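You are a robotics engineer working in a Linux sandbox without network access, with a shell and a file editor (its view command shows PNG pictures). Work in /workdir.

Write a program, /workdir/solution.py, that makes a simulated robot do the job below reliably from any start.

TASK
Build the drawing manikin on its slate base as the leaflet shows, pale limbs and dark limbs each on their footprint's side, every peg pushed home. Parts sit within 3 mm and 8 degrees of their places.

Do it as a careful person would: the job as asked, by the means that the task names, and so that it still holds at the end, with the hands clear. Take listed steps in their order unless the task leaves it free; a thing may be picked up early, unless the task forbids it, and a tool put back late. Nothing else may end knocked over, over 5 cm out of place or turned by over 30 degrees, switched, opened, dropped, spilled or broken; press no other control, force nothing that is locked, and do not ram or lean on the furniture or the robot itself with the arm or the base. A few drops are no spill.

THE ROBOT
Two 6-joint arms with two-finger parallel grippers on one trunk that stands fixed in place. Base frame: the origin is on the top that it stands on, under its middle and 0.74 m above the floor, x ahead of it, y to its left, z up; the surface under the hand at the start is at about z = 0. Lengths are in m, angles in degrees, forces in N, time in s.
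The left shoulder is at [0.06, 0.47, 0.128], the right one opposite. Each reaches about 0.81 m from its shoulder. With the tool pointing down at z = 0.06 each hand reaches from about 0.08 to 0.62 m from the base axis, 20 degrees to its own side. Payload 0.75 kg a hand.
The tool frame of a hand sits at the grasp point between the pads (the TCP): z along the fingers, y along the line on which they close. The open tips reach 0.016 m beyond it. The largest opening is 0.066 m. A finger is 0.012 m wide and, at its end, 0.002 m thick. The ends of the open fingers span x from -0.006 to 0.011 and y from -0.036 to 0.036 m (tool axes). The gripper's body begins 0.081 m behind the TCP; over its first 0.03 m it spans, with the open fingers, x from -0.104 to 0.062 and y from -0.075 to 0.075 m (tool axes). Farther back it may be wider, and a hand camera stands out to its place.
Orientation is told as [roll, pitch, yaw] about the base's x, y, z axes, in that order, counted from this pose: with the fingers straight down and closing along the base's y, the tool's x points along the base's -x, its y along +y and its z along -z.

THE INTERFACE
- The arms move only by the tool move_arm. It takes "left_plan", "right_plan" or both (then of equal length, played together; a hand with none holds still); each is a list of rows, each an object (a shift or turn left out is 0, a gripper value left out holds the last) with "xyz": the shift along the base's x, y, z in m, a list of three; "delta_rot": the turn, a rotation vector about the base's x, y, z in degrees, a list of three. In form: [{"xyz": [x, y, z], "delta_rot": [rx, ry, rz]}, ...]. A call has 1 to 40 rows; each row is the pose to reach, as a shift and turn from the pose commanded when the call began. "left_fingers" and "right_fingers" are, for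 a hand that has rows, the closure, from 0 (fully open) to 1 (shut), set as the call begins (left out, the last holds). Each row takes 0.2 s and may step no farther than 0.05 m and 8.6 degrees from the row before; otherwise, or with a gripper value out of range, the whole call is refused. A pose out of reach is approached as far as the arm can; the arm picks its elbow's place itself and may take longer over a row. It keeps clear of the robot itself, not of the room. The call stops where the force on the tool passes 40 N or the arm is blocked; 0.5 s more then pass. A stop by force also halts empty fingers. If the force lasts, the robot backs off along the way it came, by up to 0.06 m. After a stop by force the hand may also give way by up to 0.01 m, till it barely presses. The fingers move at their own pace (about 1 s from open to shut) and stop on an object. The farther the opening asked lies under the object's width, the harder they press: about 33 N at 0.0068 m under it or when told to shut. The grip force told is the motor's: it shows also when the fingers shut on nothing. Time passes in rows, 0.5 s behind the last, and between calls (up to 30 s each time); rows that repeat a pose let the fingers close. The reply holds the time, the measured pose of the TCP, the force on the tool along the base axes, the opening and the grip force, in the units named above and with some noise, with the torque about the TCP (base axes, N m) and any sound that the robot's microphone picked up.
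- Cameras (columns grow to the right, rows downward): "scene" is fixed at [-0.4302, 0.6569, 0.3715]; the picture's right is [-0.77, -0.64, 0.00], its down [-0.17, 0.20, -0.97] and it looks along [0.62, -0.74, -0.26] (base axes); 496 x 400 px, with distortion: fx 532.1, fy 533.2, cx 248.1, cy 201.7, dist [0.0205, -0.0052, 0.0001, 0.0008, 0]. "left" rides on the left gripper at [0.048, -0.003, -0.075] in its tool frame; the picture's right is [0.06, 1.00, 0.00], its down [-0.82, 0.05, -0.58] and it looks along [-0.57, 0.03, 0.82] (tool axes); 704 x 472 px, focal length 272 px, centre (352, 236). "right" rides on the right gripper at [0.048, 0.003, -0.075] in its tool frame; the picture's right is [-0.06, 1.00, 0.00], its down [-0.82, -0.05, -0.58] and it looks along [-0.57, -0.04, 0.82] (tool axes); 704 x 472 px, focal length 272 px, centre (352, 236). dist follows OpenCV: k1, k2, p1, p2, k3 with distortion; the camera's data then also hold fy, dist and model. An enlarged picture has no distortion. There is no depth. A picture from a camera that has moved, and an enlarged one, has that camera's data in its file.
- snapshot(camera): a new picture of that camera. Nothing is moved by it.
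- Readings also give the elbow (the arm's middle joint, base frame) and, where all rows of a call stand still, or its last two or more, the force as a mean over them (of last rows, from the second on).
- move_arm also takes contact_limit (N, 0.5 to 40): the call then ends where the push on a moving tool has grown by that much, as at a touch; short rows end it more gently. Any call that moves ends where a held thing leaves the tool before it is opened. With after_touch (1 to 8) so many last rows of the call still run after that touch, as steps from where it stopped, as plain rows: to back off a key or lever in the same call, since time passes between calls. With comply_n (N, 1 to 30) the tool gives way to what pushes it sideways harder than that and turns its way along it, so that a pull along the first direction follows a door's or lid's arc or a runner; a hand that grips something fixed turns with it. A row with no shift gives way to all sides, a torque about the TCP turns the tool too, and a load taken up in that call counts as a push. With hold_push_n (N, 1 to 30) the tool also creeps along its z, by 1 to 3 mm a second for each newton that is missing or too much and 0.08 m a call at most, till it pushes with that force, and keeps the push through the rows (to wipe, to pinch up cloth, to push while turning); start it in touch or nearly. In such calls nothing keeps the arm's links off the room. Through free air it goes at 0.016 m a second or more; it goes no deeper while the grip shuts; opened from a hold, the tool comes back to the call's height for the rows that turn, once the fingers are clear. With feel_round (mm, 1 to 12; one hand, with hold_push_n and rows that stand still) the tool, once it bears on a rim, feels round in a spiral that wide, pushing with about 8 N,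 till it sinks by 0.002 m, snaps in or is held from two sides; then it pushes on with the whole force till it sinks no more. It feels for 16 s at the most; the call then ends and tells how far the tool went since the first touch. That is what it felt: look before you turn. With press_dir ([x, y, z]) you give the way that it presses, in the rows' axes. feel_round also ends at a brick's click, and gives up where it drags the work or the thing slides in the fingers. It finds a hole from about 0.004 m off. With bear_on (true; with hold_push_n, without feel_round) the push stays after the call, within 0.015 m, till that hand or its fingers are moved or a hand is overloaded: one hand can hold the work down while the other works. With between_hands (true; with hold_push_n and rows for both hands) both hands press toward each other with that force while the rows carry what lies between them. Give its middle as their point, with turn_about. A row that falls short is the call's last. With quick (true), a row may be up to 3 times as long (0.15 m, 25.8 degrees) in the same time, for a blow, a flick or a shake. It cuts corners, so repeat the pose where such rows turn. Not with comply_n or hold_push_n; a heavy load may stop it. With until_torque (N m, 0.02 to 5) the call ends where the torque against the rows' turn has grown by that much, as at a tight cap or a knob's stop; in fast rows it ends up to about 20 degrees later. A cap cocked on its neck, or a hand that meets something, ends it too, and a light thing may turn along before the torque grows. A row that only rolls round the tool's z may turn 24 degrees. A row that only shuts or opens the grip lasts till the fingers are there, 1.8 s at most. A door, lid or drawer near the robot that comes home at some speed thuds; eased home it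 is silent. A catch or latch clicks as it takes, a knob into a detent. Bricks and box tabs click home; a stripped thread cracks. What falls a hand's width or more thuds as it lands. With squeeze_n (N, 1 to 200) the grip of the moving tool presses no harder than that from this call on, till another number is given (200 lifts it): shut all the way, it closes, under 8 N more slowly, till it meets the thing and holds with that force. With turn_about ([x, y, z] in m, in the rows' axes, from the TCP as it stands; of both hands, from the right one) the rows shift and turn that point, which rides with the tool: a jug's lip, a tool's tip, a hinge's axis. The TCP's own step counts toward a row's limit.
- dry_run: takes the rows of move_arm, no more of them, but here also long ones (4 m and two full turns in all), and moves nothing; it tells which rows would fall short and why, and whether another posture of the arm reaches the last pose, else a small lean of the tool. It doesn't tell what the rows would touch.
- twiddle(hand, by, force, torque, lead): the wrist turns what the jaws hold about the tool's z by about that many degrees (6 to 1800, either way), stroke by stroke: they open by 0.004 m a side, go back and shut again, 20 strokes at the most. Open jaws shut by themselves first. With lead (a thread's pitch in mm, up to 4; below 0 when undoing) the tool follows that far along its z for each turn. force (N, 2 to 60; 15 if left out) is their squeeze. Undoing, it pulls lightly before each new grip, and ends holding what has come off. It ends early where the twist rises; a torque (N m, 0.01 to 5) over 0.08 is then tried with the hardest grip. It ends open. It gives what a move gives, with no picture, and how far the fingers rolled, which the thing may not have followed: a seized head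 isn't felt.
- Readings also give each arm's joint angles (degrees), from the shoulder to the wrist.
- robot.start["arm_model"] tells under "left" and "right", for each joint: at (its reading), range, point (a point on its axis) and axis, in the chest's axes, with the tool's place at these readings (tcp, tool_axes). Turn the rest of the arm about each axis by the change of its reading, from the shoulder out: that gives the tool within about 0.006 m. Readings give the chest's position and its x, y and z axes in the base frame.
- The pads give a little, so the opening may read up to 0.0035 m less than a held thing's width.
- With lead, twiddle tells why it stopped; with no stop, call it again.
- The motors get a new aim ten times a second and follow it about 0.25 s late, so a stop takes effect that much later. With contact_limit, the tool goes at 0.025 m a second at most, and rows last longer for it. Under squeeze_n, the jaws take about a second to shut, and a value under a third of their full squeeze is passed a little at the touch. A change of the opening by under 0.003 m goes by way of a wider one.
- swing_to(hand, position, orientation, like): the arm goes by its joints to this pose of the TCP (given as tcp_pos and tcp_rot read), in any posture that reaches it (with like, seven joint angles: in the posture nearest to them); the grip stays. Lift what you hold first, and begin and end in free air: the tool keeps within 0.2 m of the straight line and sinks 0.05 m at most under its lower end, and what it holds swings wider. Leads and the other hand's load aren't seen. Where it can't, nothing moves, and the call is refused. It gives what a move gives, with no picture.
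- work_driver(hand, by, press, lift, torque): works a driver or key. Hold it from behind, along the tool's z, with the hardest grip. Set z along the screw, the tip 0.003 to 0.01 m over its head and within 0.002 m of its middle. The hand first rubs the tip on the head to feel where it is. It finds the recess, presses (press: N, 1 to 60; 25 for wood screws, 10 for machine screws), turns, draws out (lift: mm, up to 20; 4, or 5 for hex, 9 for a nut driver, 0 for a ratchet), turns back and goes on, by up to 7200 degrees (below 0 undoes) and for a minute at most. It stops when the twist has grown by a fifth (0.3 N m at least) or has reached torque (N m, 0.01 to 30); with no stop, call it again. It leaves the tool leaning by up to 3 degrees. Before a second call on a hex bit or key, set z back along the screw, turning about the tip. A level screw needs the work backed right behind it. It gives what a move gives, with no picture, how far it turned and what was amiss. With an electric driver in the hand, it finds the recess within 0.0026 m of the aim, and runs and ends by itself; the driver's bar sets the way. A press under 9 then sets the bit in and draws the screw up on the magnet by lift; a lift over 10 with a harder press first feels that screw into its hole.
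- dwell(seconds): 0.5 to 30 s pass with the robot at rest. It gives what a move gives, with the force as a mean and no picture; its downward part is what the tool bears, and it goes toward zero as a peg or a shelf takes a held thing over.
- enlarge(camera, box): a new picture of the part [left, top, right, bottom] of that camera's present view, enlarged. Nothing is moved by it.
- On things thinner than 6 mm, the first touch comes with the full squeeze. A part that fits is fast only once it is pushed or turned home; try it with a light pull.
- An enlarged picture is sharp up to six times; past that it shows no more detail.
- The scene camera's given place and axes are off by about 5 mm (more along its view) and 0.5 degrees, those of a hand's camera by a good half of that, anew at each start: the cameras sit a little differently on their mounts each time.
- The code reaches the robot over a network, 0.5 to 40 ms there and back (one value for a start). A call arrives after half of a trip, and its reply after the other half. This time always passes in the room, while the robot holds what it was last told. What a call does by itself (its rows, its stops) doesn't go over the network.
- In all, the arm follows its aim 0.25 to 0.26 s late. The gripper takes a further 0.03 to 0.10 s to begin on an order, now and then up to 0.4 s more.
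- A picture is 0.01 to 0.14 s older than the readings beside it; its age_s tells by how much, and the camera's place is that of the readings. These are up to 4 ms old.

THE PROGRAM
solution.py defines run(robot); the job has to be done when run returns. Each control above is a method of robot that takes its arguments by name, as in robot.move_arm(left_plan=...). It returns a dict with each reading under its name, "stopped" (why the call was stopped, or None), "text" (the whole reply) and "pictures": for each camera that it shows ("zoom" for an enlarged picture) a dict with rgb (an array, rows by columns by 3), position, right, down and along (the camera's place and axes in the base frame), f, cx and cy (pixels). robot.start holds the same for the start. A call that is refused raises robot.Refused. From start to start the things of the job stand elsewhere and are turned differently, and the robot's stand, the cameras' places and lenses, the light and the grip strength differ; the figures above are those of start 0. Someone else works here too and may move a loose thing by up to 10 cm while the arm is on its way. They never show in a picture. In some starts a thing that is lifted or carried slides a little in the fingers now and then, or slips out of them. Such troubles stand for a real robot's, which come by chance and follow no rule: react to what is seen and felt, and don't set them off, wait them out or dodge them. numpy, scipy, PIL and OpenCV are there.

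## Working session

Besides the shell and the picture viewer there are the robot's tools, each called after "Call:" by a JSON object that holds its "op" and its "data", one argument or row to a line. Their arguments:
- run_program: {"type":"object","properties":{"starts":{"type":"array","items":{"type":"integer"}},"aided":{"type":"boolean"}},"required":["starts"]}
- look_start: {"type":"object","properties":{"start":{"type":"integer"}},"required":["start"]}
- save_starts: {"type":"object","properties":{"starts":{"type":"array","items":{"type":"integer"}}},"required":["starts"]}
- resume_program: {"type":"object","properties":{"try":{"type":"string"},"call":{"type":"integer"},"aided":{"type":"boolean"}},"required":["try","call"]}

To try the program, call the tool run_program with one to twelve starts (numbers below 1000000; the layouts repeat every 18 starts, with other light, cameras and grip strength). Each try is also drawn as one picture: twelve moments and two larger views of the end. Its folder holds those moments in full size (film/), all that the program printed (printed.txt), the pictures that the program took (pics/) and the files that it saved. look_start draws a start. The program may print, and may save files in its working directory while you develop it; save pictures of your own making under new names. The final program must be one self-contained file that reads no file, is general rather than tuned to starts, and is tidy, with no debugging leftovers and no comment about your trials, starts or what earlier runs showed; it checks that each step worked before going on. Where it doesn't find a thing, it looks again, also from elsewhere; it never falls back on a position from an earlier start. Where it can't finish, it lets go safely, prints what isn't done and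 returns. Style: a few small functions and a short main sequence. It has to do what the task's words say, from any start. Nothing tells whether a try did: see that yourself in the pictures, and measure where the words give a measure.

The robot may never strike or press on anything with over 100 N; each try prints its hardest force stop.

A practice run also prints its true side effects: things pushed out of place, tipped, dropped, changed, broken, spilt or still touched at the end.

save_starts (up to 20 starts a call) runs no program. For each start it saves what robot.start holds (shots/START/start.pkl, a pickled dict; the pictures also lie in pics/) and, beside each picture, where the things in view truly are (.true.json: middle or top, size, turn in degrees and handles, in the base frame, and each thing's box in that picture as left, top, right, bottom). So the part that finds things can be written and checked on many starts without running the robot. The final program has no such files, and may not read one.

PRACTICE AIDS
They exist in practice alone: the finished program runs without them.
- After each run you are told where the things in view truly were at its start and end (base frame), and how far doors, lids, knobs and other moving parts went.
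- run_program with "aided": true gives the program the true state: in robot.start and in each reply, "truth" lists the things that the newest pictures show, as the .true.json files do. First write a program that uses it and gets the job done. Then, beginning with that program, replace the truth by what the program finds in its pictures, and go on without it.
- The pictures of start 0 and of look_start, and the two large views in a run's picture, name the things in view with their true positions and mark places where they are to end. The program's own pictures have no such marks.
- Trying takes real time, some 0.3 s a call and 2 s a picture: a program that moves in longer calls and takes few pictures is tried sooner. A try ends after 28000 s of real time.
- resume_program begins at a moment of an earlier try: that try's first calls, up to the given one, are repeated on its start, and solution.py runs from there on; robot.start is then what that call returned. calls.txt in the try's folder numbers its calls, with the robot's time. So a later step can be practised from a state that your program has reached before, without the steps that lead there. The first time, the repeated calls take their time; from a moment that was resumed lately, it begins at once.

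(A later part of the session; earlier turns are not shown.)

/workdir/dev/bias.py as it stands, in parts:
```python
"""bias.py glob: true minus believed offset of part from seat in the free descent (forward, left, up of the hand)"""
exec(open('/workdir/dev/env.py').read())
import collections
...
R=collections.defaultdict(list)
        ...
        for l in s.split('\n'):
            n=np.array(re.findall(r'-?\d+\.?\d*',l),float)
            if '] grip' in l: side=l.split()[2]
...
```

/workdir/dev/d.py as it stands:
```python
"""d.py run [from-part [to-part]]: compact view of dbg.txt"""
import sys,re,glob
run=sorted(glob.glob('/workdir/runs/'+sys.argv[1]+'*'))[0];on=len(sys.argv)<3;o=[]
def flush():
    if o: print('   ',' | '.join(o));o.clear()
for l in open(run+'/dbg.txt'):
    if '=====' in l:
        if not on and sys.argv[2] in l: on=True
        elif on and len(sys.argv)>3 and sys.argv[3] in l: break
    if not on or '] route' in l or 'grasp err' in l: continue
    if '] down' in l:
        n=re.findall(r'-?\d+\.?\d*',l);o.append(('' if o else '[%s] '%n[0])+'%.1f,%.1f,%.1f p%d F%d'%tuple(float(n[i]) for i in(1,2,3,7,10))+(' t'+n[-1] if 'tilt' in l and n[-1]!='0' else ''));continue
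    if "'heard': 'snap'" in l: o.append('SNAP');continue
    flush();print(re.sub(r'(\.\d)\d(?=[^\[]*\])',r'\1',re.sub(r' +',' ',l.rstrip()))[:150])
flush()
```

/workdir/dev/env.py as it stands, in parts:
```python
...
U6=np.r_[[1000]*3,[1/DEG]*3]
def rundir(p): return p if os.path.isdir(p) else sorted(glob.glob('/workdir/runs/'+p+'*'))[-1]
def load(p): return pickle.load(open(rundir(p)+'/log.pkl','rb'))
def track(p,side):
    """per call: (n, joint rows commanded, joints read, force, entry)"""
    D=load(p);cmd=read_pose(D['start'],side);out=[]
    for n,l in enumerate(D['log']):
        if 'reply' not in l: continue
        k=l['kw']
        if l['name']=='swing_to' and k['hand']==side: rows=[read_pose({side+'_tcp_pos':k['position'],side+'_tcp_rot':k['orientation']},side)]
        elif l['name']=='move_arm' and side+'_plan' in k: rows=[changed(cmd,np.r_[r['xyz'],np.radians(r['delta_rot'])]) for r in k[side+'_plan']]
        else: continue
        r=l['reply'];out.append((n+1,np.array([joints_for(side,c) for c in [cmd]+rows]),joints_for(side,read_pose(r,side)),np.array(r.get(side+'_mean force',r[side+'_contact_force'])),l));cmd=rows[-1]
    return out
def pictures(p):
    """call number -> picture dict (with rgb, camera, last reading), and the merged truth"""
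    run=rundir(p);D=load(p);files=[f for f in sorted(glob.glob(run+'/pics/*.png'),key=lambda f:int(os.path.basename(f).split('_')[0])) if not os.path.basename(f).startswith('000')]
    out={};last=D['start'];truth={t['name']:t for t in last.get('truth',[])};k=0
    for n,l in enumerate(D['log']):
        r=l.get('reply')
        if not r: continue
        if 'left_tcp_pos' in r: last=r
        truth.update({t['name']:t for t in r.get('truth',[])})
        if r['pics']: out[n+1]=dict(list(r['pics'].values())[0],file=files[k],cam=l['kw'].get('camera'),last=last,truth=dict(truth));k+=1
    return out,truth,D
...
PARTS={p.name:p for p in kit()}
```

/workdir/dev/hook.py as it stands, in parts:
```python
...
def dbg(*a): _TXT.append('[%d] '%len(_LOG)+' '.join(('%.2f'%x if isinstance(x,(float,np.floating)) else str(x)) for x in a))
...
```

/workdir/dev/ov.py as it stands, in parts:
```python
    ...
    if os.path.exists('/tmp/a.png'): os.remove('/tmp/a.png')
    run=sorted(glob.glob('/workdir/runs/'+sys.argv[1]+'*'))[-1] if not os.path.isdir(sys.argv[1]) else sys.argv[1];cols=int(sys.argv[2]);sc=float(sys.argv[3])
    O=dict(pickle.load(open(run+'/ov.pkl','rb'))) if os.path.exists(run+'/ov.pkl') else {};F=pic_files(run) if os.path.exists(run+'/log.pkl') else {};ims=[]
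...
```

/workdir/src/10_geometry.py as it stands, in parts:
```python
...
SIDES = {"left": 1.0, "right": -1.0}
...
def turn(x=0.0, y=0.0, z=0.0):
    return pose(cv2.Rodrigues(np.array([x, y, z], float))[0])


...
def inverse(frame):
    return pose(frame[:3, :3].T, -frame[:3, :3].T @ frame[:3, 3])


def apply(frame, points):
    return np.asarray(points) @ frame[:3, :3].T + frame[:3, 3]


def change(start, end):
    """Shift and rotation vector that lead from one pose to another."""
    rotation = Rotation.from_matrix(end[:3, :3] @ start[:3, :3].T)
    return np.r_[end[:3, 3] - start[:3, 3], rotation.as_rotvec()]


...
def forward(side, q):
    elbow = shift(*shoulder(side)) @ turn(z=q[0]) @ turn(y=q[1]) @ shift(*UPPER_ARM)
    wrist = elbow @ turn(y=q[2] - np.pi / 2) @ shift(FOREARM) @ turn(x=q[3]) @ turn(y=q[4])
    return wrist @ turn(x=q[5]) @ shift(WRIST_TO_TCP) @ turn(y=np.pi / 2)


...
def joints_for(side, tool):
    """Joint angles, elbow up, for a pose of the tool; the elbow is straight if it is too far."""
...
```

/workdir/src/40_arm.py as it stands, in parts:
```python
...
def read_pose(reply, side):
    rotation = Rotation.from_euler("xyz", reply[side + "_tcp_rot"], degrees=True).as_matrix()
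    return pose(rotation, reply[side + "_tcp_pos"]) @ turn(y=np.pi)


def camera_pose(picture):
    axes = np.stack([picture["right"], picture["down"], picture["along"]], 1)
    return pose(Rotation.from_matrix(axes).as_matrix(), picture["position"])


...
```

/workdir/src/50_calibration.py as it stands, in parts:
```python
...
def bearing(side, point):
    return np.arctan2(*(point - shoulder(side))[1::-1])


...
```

```bash
cd /workdir && cat >> dev/bias.py <<'E'
for k in sys.argv[2:]:
    for j in (0,1): print('%12s'%k,' '.join('%4.1f'%e[j] for e in R[k]))
E
python3 dev/bias.py "02[89]" "dark foot" "dark shin" "dark thigh" chest "pale foot" "pale shin" "pale thigh" pelvis| tail -16; ls -d runs/02[89]* | cut -c6- | tr '\n' ' '
```

```text
   dark foot  1.2  0.2 -0.1 -1.9 -1.0 -1.2  1.1 -1.2  0.2 -0.8 -0.8 -0.6 -1.2 -0.5 -1.2  0.4
   dark foot -0.2  0.8  0.7 -0.6 -0.6  0.5 -0.2 -1.1  0.1 -0.9 -0.5 -0.4  0.4  1.1 -0.1 -1.6
   dark shin  1.2  1.7 -0.0 -0.8 -0.5 -0.2  2.2 -0.5 -0.5 -1.3 -0.8 -0.8 -0.2  0.2 -0.8  0.5
   dark shin -0.1  0.3  0.3 -0.5 -1.2  1.8 -0.4 -1.0  0.6 -0.9 -0.8 -1.5  0.1  1.8  1.2 -2.2
  dark thigh  0.2  0.3  0.1 -1.8 -1.3 -1.3  0.6 -1.6  0.0 -2.0 -1.8 -1.6 -0.3 -0.7 -0.4 -2.0
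  dark thigh  0.3  0.5  1.4  0.1 -0.8  0.8  1.4 -0.8  0.9 -0.3  0.3 -0.8  0.9  1.6  0.8 -0.3
       chest  1.7  0.1 -2.6 -0.3 -0.6  2.1 -0.2 -0.4 -1.6 -1.6 -1.3 -0.7 -0.0  0.4  0.2
       chest -0.4  0.6  0.0 -0.3  1.4 -0.1 -1.1  1.1 -0.6  0.4 -0.5  1.0  1.1  1.1 -0.8
   pale foot -0.0  0.1  0.7  0.9  0.1  0.6  0.2  0.2  0.5  1.3  0.5  0.4  0.9 -0.2 -0.5  0.2
   pale foot  0.1 -0.4  0.2 -0.5  0.4  0.0 -0.2 -0.2  0.1  0.5  0.4  0.2 -0.6 -0.1  0.4  0.0
   pale shin  0.1 -0.2 -0.0  0.7  0.0 -0.9  0.3  0.6  0.2 -0.1 -0.1  0.9  0.4 -0.2 -0.2  0.6
   pale shin -0.2 -0.3  0.2  0.0 -0.4  0.4 -0.2 -0.2 -0.0  1.0 -0.2 -0.5  0.6  0.8 -0.4 -0.2
  pale thigh -1.5 -0.3 -0.1  0.7 -0.8  0.5 -1.2 -0.3 -0.5 -0.4 -2.1  0.2  0.6 -1.2 -0.1 -0.3
  pale thigh -0.3 -0.6 -0.5  0.2  0.8  0.6 -0.5  0.8 -0.3  0.1  0.3 -0.4  0.3  0.3  0.5 -0.9
      pelvis -1.3 -0.4  0.9  0.7  0.2 -0.1 -2.0 -0.1  0.5  0.2 -0.0  0.5  0.2 -1.0  0.0 -0.6
      pelvis -0.2 -0.3 -0.5  0.1  0.3  0.6 -1.4  0.5 -0.3 -0.2 -0.2 -0.4  0.4  0.1  1.0 -0.0
028_start0 028_start10 028_start11 028_start12 028_start13 028_start5 028_start6 028_start7 029_start0 029_start1 029_start11 029_start12 029_start14 029_start15 029_start2 029_start3 029_start4 029_start5 029_start8 029_start9 
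```

```bash
cd /workdir && python3 dev/d.py 029_start9 "dark shin" "pale thigh" | cut -c1-300 | tail -7;  python3 - <<'E'
exec(open('dev/env.py').read())
D=load('029_start9');t=open(rundir('029_start9')+'/dbg.txt').read().split('=====')[4];ns=[int(x) for x in re.findall(r'\[(\d+)\] down',t)]
for n in range(ns[0]-3,ns[-1]+4):
    r=D['log'][n-1]['reply'];print(n,r.get('right_tcp_pos'),r.get('right_joint angles'),[(t['centre'],t['tilt']) for t in r['truth'] if t['name'] in('dark manikin shin',)])
E
```

```text
[169] width 20.60 22.00
[172] figure [-0.9 0.9 2.3 0.0 -0.1 -0.2] 0.86
[172] held [-0.6 -0.1 -1.3 1.3 1.3 -0.6] 0.73
[174] figure [ 0.1 -0.1 0.2 -0.1 -0.0 0.0] 0.81
[174] held [ 0.6 0.0 0.7 0.2 -1.8 -0.0] 0.77
    [175] 0.2,-0.3,12.9 p0 F-1 | 0.1,0.0,10.6 p0 F3 | 0.4,-0.3,9.5 p0 F2 | 1.0,-0.4,7.4 p0 F5 | 0.9,-0.3,4.3 p0 F4 | 1.1,-0.1,1.5 p0 F7 | 1.2,0.1,1.3 p0 F7 | SNAP | 1.4,-0.2,0.5 p1 F12
[186] check [-0.0 -0.7 0.5 0.0 -0.1 -0.4] 0.85 0.72 TRUE [-0.7 -0.5 -0.2 24. ] tilt 0
172 None None [([0.173, 0.037, 0.145], 1)]
173 [0.144, 0.0577, 0.1101] [82.3, 23.2, 0.0, 83.3, -4.8, 52.0, -2.1] [([0.149, 0.05, 0.109], 1)]
174 None None [([0.149, 0.05, 0.109], 1)]
175 [0.1464, 0.0582, 0.1047] [82.2, 24.7, 0.0, 81.4, -4.8, 54.3, -2.6] [([0.15, 0.05, 0.103], 0)]
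176 [0.1462, 0.0583, 0.1023] [82.2, 24.8, 0.0, 81.9, -4.7, 53.6, -2.3] [([0.15, 0.05, 0.101], 0)]
177 [0.1464, 0.0581, 0.1013] [82.2, 24.9, 0.0, 81.9, -4.9, 53.6, -2.5] [([0.151, 0.05, 0.1], 0)]
178 [0.1469, 0.0582, 0.0992] [82.1, 25.1, 0.0, 81.9, -5.0, 53.5, -2.5] [([0.151, 0.05, 0.098], 1)]
179 [0.1466, 0.0581, 0.0961] [82.2, 25.2, 0.0, 82.5, -5.0, 52.7, -2.2] [([0.151, 0.05, 0.094], 1)]
180 [0.1466, 0.0582, 0.0933] [82.2, 25.3, 0.0, 82.8, -5.1, 52.1, -2.1] [([0.151, 0.05, 0.092], 1)]
181 [0.1467, 0.0584, 0.093] [82.1, 25.3, 0.0, 82.9, -4.8, 52.0, -2.5] [([0.151, 0.05, 0.091], 1)]
182 [0.147, 0.058, 0.0922] [82.1, 25.3, 0.0, 83.0, -4.8, 51.8, -2.5] [([0.151, 0.05, 0.09], 1)]
183 [0.1469, 0.0575, 0.092] [82.0, 25.3, 0.0, 83.0, -4.5, 52.0, -2.9] [([0.151, 0.05, 0.09], 0)]
184 [0.147, 0.0575, 0.0919] [82.0, 25.3, 0.0, 83.0, -4.6, 52.0, -2.9] [([0.151, 0.05, 0.09], 0)]
185 [0.1491, 0.0374, 0.1602] [81.7, 18.3, 0.0, 80.7, -4.9, 61.2, -2.4] [([0.151, 0.05, 0.09], 0)]
```

```bash
cd /workdir && cat > dev/bias2.py <<'E'
"""believed offset while in the socket (forward, left of the hand) and height at the end"""
exec(open('/workdir/dev/env.py').read())
import collections
R=collections.defaultdict(list)
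for r in sorted(glob.glob('/workdir/runs/'+sys.argv[1]+'*')):
    if r.endswith(('29_start8','29_start11')): continue
    for s in open(r+'/dbg.txt').read().split('=====')[1:]:
        p=PARTS[re.sub(r' \d+','',s.split('\n')[0]).strip()];E=[];F=[]
        for l in s.split('\n'):
            n=np.array(re.findall(r'-?\d+\.?\d*',l),float)
            if '] grip' in l: side=l.split()[2]
            if '] down' in l:
                e=apply(turn(z=-bearing(side,np.array([.18,0,0]))),n[1:4])*[1,SIDES[side],1]
                if n[3]<6: E.append(e)
                elif 0<n[3]-p.peg_length*1e3<4: F.append(e)
        if E and F: R[p.name].append(np.r_[np.mean(E,0)[:2],E[-1][2],F[-1][:2]])
for k,v in R.items(): print('%15s'%k,len(v),np.mean(v,0),np.std(v,0))
E
python3 dev/bias2.py "02[89]"
```

```text
      pale foot 16 [-0.18 -0.06  0.7  -0.06  0.05] [0.28 0.22 0.43 0.48 0.46]
      dark foot 16 [ 0.33  0.02 -0.22 -0.04  0.19] [0.57 0.76 0.32 0.59 0.47]
      pale shin 16 [ 0.48  0.01  0.21  0.07 -0.19] [0.37 0.2  0.45 0.62 0.66]
      dark shin 16 [ 0.3   0.01  0.18 -0.13 -0.1 ] [0.36 0.73 0.37 0.39 0.49]
     pale thigh 16 [ 0.68 -0.04  0.26 -0.11 -0.13] [0.23 0.23 0.86 0.48 0.58]
     dark thigh 16 [ 0.24 -0.08  0.32 -0.2  -0.01] [0.61 0.66 0.67 0.41 0.86]
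         pelvis 16 [ 0.32 -0.06 -0.11 -0.1   0.26] [0.27 0.2  0.59 0.59 0.57]
          chest 15 [-0.1  -0.14  0.16  0.07 -0.03] [0.42 0.28 0.84 0.49 0.64]
           neck 14 [ 0.03 -0.06  0.48  0.17 -0.07] [0.42 0.24 0.34 0.31 0.61]
           head 7 [-0.07  0.02 -0.98  0.2  -0.02] [0.18 0.21 3.17 0.34 0.38]
 pale upper arm 8 [ 0.15 -0.09 -0.11 -0.16  0.04] [0.3  0.2  0.48 0.44 0.49]
 dark upper arm 8 [-0.09  0.06 -0.38  0.22  0.24] [0.37 0.46 0.28 0.4  0.28]
   pale forearm 8 [ 0.13  0.02 -0.92 -0.05  0.36] [0.16 0.18 0.36 0.48 0.59]
   dark forearm 8 [ 0.07  0.22 -1.25 -0.02  0.01] [0.33 0.22 0.71 0.38 0.48]
      pale hand 8 [-0.06  0.16 -1.03  0.11  0.31] [0.2  0.3  0.49 0.31 0.52]
      dark hand 7 [-0.1   0.22 -1.05  0.14  0.17] [0.32 0.41 0.8  0.28 0.45]
```

```bash
cd /workdir && python3 - <<'E'
exec(open('dev/env.py').read())
for run in ('029_start9','029_start3','029_start14','029_start0','029_start12'):
    P,_,D=pictures(run);st=D['start']
    for side in SIDES:
        told=inverse(forward(side,joints_for(side,read_pose(st,side))))@camera_pose(st['pictures'][side])
        E=[change(np.eye(4),inverse(read_pose(c['last'],side))@camera_pose(c)@inverse(told))*U6 for n,c in P.items() if c['cam']==side]
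        print(run,side,np.median(E,0),np.std(E,0))
    print([re.sub(' +',' ',l[l.find('mount'):].strip()) for l in open(rundir(run)+'/dbg.txt') if 'mount' in l])
E
python3 dev/ov.py 029_start9 2 0.9 172 174
```

```text
029_start9 left [ 0.22 -0.25  0.09 -0.04 -0.05 -0.03] [0.35 0.2  0.13 0.03 0.03 0.03]
029_start9 right [-0.22  0.95 -0.01 -0.01  0.07 -0.01] [0.33 0.22 0.2  0.03 0.03 0.03]
['mount [-3.09 1.57 -2.28 0.19 0.37 0.07] 0.93', 'mount [ 0.26 -3.07 -2.14 0.01 -0.32 -0.22] 0.94']
029_start3 left [ 0.37  0.31  0.23 -0.06 -0.06  0.04] [0.39 0.14 0.15 0.03 0.03 0.03]
029_start3 right [ 0.72 -0.38  0.24  0.04 -0.01 -0.  ] [0.27 0.35 0.2  0.04 0.03 0.04]
['mount [ 0.25 0.25 -0.96 0.03 -0.05 -0.06] 0.95', 'mount [-0.7 -0.8 -0.43 0.03 -0.2 -0.03] 0.93']
029_start14 left [ 0.45  0.05 -0.1   0.01 -0.08 -0.02] [0.33 0.19 0.15 0.03 0.03 0.04]
029_start14 right [ 0.83  0.93 -0.21 -0.02 -0.06 -0.01] [0.37 0.42 0.28 0.03 0.03 0.03]
['mount [-1.47 0.9 -2.64 0.13 -0.06 -0.34] 0.94', 'mount [ 4.6 -2.87 -1.98 0.23 -0.33 -0.38] 0.95']
029_start0 left [ 0.68 -0.22  0.09  0.02  0.12  0.03] [0.39 0.18 0.21 0.04 0.04 0.03]
029_start0 right [-0.87 -0.4   0.08  0.06  0.02 -0.06] [0.31 0.44 0.23 0.04 0.04 0.03]
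['mount [-0.65 -1.11 -1.82 0.23 0.39 -0.17] 0.93', 'mount [-2.21 0.03 5.22 0.2 0.12 -0.12] 0.92']
029_start12 left [ 0.17 -0.16 -0.12 -0.05 -0.03 -0.04] [0.3  0.16 0.16 0.04 0.04 0.03]
029_start12 right [ 0.41 -0.57 -0.26 -0.03  0.06  0.03] [0.29 0.21 0.17 0.04 0.04 0.03]
['mount [-2.64 0.64 -2.9 0.01 0.43 0.11] 0.94', 'mount [ 0.01 -0.65 2.39 0.12 -0.04 0.02] 0.94']
```

View /tmp/a.png

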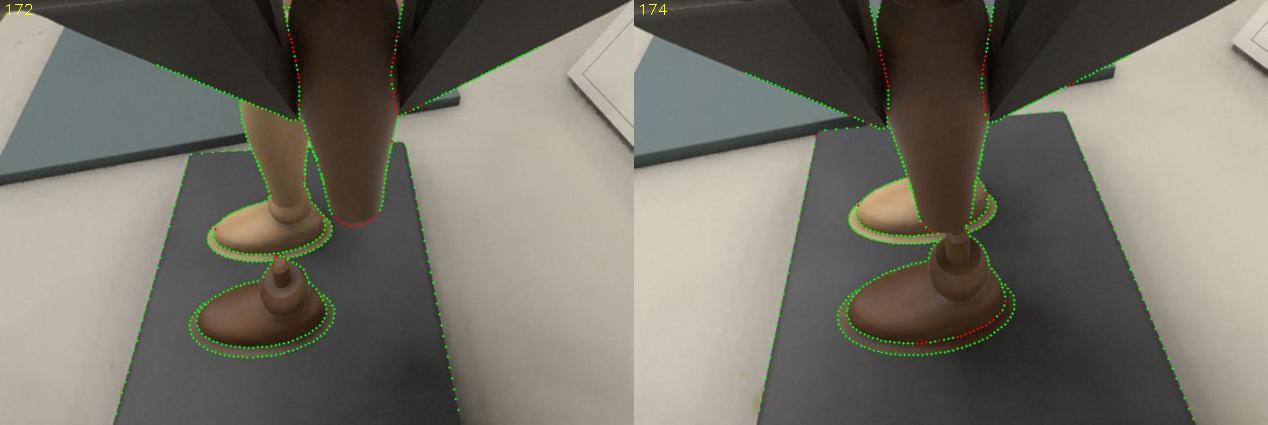

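```bash
cd /workdir && python3 - <<'E'
exec(open('dev/env.py').read())
for run in ('029_start9','029_start3','029_start14','029_start0'):
    P,_,D=pictures(run);st=D['start']
    for side in SIDES:
        A=[];B=[];Q=[]
        for n,c in P.items():
            if c['cam']!=side: continue
            T=read_pose(c['last'],side);A.append(np.c_[T[:3,:3],np.eye(3)]);B.append(camera_pose(c)[:3,3]-T[:3,3])
        x=np.linalg.lstsq(np.vstack(A),np.concatenate(B),rcond=None)[0];res=(np.vstack(A)@x-np.concatenate(B)).reshape(-1,3)*1e3
        E=np.array([change(forward(side,np.radians(np.delete(l['reply'][side+'_joint angles'],2))),read_pose(l['reply'],side))*U6 for l in D['log'] if side+'_plan' in l['kw'] and l['name']=='move_arm'])
        print(run,side,x*1e3,res.std(0),'| tcp - fk(joints)',E.mean(0),E.std(0))
E
```

```text
029_start9 left [ 47.64  -2.94 -75.18  -0.02  -0.09  -1.23] [0.17 0.18 0.13] | tcp - fk(joints) [   0.05 -626.75    0.06    1.01   -0.04  -67.93] [  0.24 186.64   0.25   3.62   0.08 122.57]
029_start9 right [ 47.62   2.94 -75.16  -0.45  -0.45   0.14] [0.15 0.16 0.15] | tcp - fk(joints) [-0.01  0.08  0.12  0.05  0.01 -0.04] [0.29 0.19 0.31 0.06 0.05 0.05]
029_start3 left [ 47.5   -2.86 -75.49   0.15   0.    -1.63] [0.16 0.15 0.13] | tcp - fk(joints) [   0.   -675.76    0.12   -2.08   -0.03  -49.37] [  0.23 190.67   0.28   5.21   0.09 134.61]
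029_start3 right [ 47.55   2.95 -75.21   0.85  -0.11   0.09] [0.15 0.13 0.18] | tcp - fk(joints) [-0.    0.05  0.1   0.04  0.01 -0.04] [0.26 0.2  0.29 0.06 0.04 0.06]
029_start14 left [ 47.65  -2.9  -75.08   0.03  -0.18  -1.42] [0.17 0.18 0.14] | tcp - fk(joints) [  -0.02 -760.49    0.14    2.45   -0.04  -91.22] [  0.26 212.63   0.28   5.58   0.08 106.06]
029_start14 right [ 47.55   2.82 -75.23   0.16  -0.93   0.03] [0.16 0.16 0.16] | tcp - fk(joints) [ 0.01  0.04  0.11  0.04  0.02 -0.04] [0.23 0.2  0.29 0.06 0.05 0.05]
029_start0 left [ 47.45  -2.86 -75.35  -0.12   0.22  -1.63] [0.14 0.14 0.16] | tcp - fk(joints) [  -0.01 -819.33    0.13    8.65   -0.05 -121.56] [  0.27 235.2    0.29   5.8    0.08  74.32]
029_start0 right [ 47.64   2.84 -75.29  -0.51   0.74   0.03] [0.17 0.17 0.17] | tcp - fk(joints) [-0.01  0.07  0.12  0.04  0.01 -0.04] [0.25 0.21 0.26 0.06 0.05 0.05]
```

```bash
cd /workdir && python3 - <<'E'
exec(open('dev/env.py').read())
R=[]
for run in sorted(glob.glob('runs/029_*')):
    P,_,D=pictures(run);st=D['start']
    for side in SIDES:
        A=[];B=[];Q=[]
        for n,c in P.items():
            if c['cam']!=side: continue
            T=read_pose(c['last'],side);A.append(np.c_[T[:3,:3],np.eye(3)]);B.append(camera_pose(c)[:3,3]-T[:3,3])
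        x=np.linalg.lstsq(np.vstack(A),np.concatenate(B),rcond=None)[0];res=(np.vstack(A)@x-np.concatenate(B)).reshape(-1,3)*1e3;R+=list(np.linalg.norm(res,axis=1))
print(len(R),np.percentile(R,[50,90,97,99,100]))
print([k for k in D['log'][-4]['reply']],[ (l['name'],list(l['reply'])) for l in D['log'] if l['name']=='enlarge'][0])
E
```

```text
1215 [0.24 0.39 0.46 0.53 0.66]
['stopped', 'text', 'left hand would fall short', 'truth', 'pics'] ('enlarge', ['stopped', 'text', '1.05 times; it has an f, cx and cy of its own', 'truth', 'pics'])
```

```bash
cd /workdir
python3 - <<'E'
exec(open('dev/env.py').read())
for run,a,b,side,nm in (('029_start1',488,512,'left','pale manikin hand'),('029_start4',486,512,'left','pale manikin hand')):
    D=load(run);o=[]
    for n in range(a,b):
        l=D['log'][n-1];r=l['reply']
        if l['name']=='move_arm': o.append('%d w%.1f %s'%(n,1e3*r.get(side+'_width'),[(t['yaw'],t['tilt']) for t in r.get('truth',[]) if t['name']==nm]))
    print(' '.join(o))
E
python3 dev/d.py 029_start1 "pale hand" "dark hand" | cut -c1-200 | head -12; for r in runs/029_*; do python3 dev/d.py ${r#runs/} head "pale upper" 2>/dev/null| grep " p0 " | sed 's/-\?[0-9.]*,-\?[0-9.]*,//g' | cut -c1-330; done
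```

```text
[485] ===== pale hand 485
[485] costs [(7.3, 25), (inf, 30), (inf, 35), (inf, 40)]
[486] grip left 25.00 [-90.0 -15.4 152.6 7.2 18.1 -11.4] [-66.3 0.2 62.2 -14.8 96.9 32.8]
[489] locate [-0.6 4.3 3.0 0.0 -0.0 -0.2] 0.81 0.98 vs truth [-6.5 -2.1 1.4 0. -0.2 -0.2] tilt 0
[491] locate [ 0.6 -1.0 -1.3 -0.0 0.0 -0.5] 0.78 0.98 vs truth [-5.8 -3.1 0. -0. -0.1 -0.8] tilt 0
[493] width 12.20 13.00
[496] figure [-1.6 0.3 1.0 -0.0 -0.3 -0.0] 0.75
[496] carrier [-0.0 0.5 -0.6 -0.4 -0.3 -0. ] 0.82
[496] held [-0.2 -0.0 -0.1 0.3 -1.2 0.6] 0.79
[498] figure [-0.0 0.0 -0.1 -0.0 0.0 0.0] 0.79
[498] carrier [-0.0 0.4 -0.8 -0.5 -0.1 -0. ] 0.84
[498] held [ 0.2 -0.0 -0.2 0.2 0.1 0.0] 0.80
    [361] 15.5 p0 F11 | 12.5 p0 F9 | 11.1 p0 F11 | 9.7 p0 F11 | 9.4 p0 F11 | 8.2 p1 F12 | 8.0 p1 F12 | 6.8 p2 F11 | 6.0 p2 F13 t1 | 5.7 p2 F9 | 5.2 p3 F11 | 4.8 p3 F20 | 4.8 p4 F16 | 3.6 p5 F21 | 3.4 p5 F14 | 3.3 p6 F22 | SNAP | -0.5 p7 F16
    [324] 14.6 p0 F8 | 11.2 p0 F9 | 9.9 p0 F8 | 9.8 p0 F-9 | 9.2 p1 F11 | 7.0 p1 F0 | 6.7 p1 F11 t1 | 6.6 p2 F11 t1 | 5.6 p3 F3 t1 | 4.6 p3 F9 t1 | 4.1 p3 F11 | 3.5 p4 F18 t1 | 3.6 p4 F15 t1 | 2.9 p5 F19 | 2.7 p5 F14 | 0.9 p6 F19 | -0.6 p6 F20 t1 | -0.7 p6 F18 t1 | -1.1 p7 F7 t1 | SNAP | -8.5 p8 F14 t1
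    [334] 17.5 p0 F-13 | 12.4 p0 F12 | 10.8 p0 F10 | 10.4 p0 F0 | 10.0 p1 F10 t1 | 9.5 p2 F11 | 9.2 p2 F14 | 9.0 p2 F10
    [349] 14.4 p0 F12 | 11.7 p0 F12 | 10.4 p0 F12 | 9.1 p0 F4 | 8.4 p0 F-4 | 8.2 p0 F12 | 7.9 p1 F6 | 7.0 p2 F0 | 5.9 p2 F14 | 5.7 p2 F5 | 5.7 p3 F16 | 5.0 p4 F8 | 5.3 p4 F14 t1 | 4.7 p5 F7 | 4.9 p5 F14 | 3.5 p6 F22 | SNAP | -0.2 p6 F15
    [324] 20.0 p0 F3 | 15.7 p0 F7 | 12.9 p0 F12 | 11.7 p0 F13 | 11.6 p0 F9 | 9.1 p1 F14 | 8.7 p1 F9 | 7.3 p2 F-3 t1 | 7.1 p2 F15 t1 | 5.2 p3 F1 | 5.1 p3 F13 t1 | 4.6 p4 F15 t1 | 3.9 p5 F3 | 4.0 p5 F17 | 3.9 p6 F16 t1 | 0.6 p7 F11 | SNAP | -0.8 p7 F17 t1
    [336] 10.4 p0 F12 | 10.3 p0 F12 | 8.9 p1 F-2 | 7.0 p1 F12 | 6.9 p1 F12 | 6.4 p2 F0 | 6.3 p2 F1 | 6.0 p3 F6 | 5.9 p4 F15 | 6.1 p5 F17 | 5.8 p6 F14 | 4.7 p7 F8 | 4.6 p7 F21 | SNAP | 0.9 p8 F10
    [323] 20.8 p0 F-5 | 14.4 p0 F13 | 11.0 p0 F13 | 10.1 p0 F13 | 10.0 p0 F-11 | 9.3 p1 F-7 | 9.2 p1 F14 | 8.6 p2 F6 | 7.2 p2 F0 | 7.0 p2 F14 | 6.9 p3 F16 | 6.2 p4 F14 | 6.1 p4 F13 | 5.2 p5 F21 | 5.4 p5 F15 | 5.3 p6 F15 | SNAP | 1.0 p7 F12
    [300] 15.5 p0 F4 | 11.3 p0 F10 | 10.0 p0 F12 | 9.7 p0 F12 | 8.2 p1 F11 | 7.8 p1 F10 | 5.8 p2 F17 | 5.8 p2 F13 | 5.6 p3 F17 | 5.6 p4 F5 | 5.1 p5 F3 | 4.5 p6 F20 | 4.4 p6 F14 | 4.3 p7 F11 | SNAP | 0.4 p8 F25
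    [350] 12.6 p0 F7 | 9.5 p0 F13 | 9.5 p0 F14 | 7.5 p1 F11 | 7.5 p1 F12 | 7.0 p2 F3 | 6.3 p2 F6 | 6.1 p2 F17 | 6.1 p3 F10 | 6.1 p4 F5 | 6.0 p5 F14 | 4.9 p6 F24 | 4.3 p6 F7 | 4.5 p6 F18 | 4.4 p7 F14 | SNAP | 0.8 p8 F22Traceback (most recent call last):
  File "<stdin>", line 5, in <module>
IndexError: list index out of range
```

```bash
cd /workdir && sed -i 's/^def rundir.*/def rundir(p): return p if os.path.isdir(p) else sorted(glob.glob("\/workdir\/runs\/"+p+"*"))[0]/' dev/env.py && sed -i "s/sys.argv\[1\]+'\*'))\[-1\]/sys.argv[1]+'*'))[0]/" dev/ov.py && python3 - <<'E'
exec(open('dev/env.py').read())
for run,a,b,side,nm in (('029_start1',490,540,'left','pale manikin hand'),('029_start4',486,512,'left','pale manikin hand')):
    D=load(run);o=[]
    for n in range(a,b):
        l=D['log'][n-1];r=l['reply']
        if l['name']=='move_arm': o.append('%d w%.1f %s|'%(n,1e3*r.get(side+'_width'),*(['%d,%d'%(t['yaw'],t['tilt']) for t in r.get('truth',[]) if t['name']==nm] or [''])))
    print(' '.join(o))
E
grep -A22 "== pale hand" runs/029_start1/dbg.txt | grep down | cut -c1-60 | head -4; python3 dev/ov.py 029_start1 3 0.6 496 498 537
```

```text
490 w35.0 -85,0| 492 w35.0 -85,0| 493 w12.2 -85,0| 494 w12.2 -86,0| 495 w12.5 -92,0| 497 w12.5 -91,1| 499 w12.5 -91,1| 500 w12.5 -91,1| 501 w12.5 -91,1| 502 w12.5 -91,1| 503 w12.5 -92,1| 504 w12.5 -91,1| 505 w12.5 -91,1| 506 w12.5 -91,1| 507 w12.5 -91,1| 508 w12.5 -91,1| 509 w12.5 -91,1| 510 w12.5 -91,1| 511 w12.5 -91,1| 512 w12.5 -92,1| 513 w12.5 -92,1| 515 w12.5 -92,1| 516 w12.5 -92,1| 518 w12.5 -92,2| 520 w12.5 -93,1| 521 w12.5 -93,1| 522 w12.5 -93,1| 523 w12.5 -93,1| 524 w12.5 -93,1| 525 w12.5 -93,1| 526 w12.5 -93,1| 527 w12.5 -93,2| 528 w12.5 -93,2| 529 w12.5 -93,1| 530 w12.5 -93,1| 531 w12.5 -93,1| 532 w12.5 -93,1| 533 w12.5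 -93,1| 535 w35.3 -93,1| 536 w35.3 -93,1| 538 w35.3 -93,1|
486 w39.6 -91,0| 488 w39.6 -91,0| 489 w65.5 -91,0| 491 w34.6 -91,0| 493 w34.6 -91,0| 494 w12.2 -91,1| 495 w12.2 -91,1| 496 w12.2 -72,0| 498 w12.2 -70,0| 500 w12.2 -70,0| 501 w12.2 -70,1| 502 w12.2 -70,1| 503 w12.2 -70,1| 504 w12.2 -70,1| 505 w12.2 -71,1| 506 w12.2 -70,1| 507 w12.2 -70,1| 508 w12.2 -70,1| 510 w35.3 -70,1| 511 w35.3 -70,1|
[499] down [ 1.12  0.83 18.37 -0.29 -0.21  0.16] 0.00 [5.3, 
[500] down [-0.5   0.3  15.66 -0.09  0.12  0.01] 0.00 [6.2, 
[501] down [ 1.14  0.61 13.99  0.12 -0.22  0.25] 0.00 [3.4, 
[502] down [ 0.19  0.89 13.23 -0.09 -0.15  0.07] 0.00 [6.3, 
```

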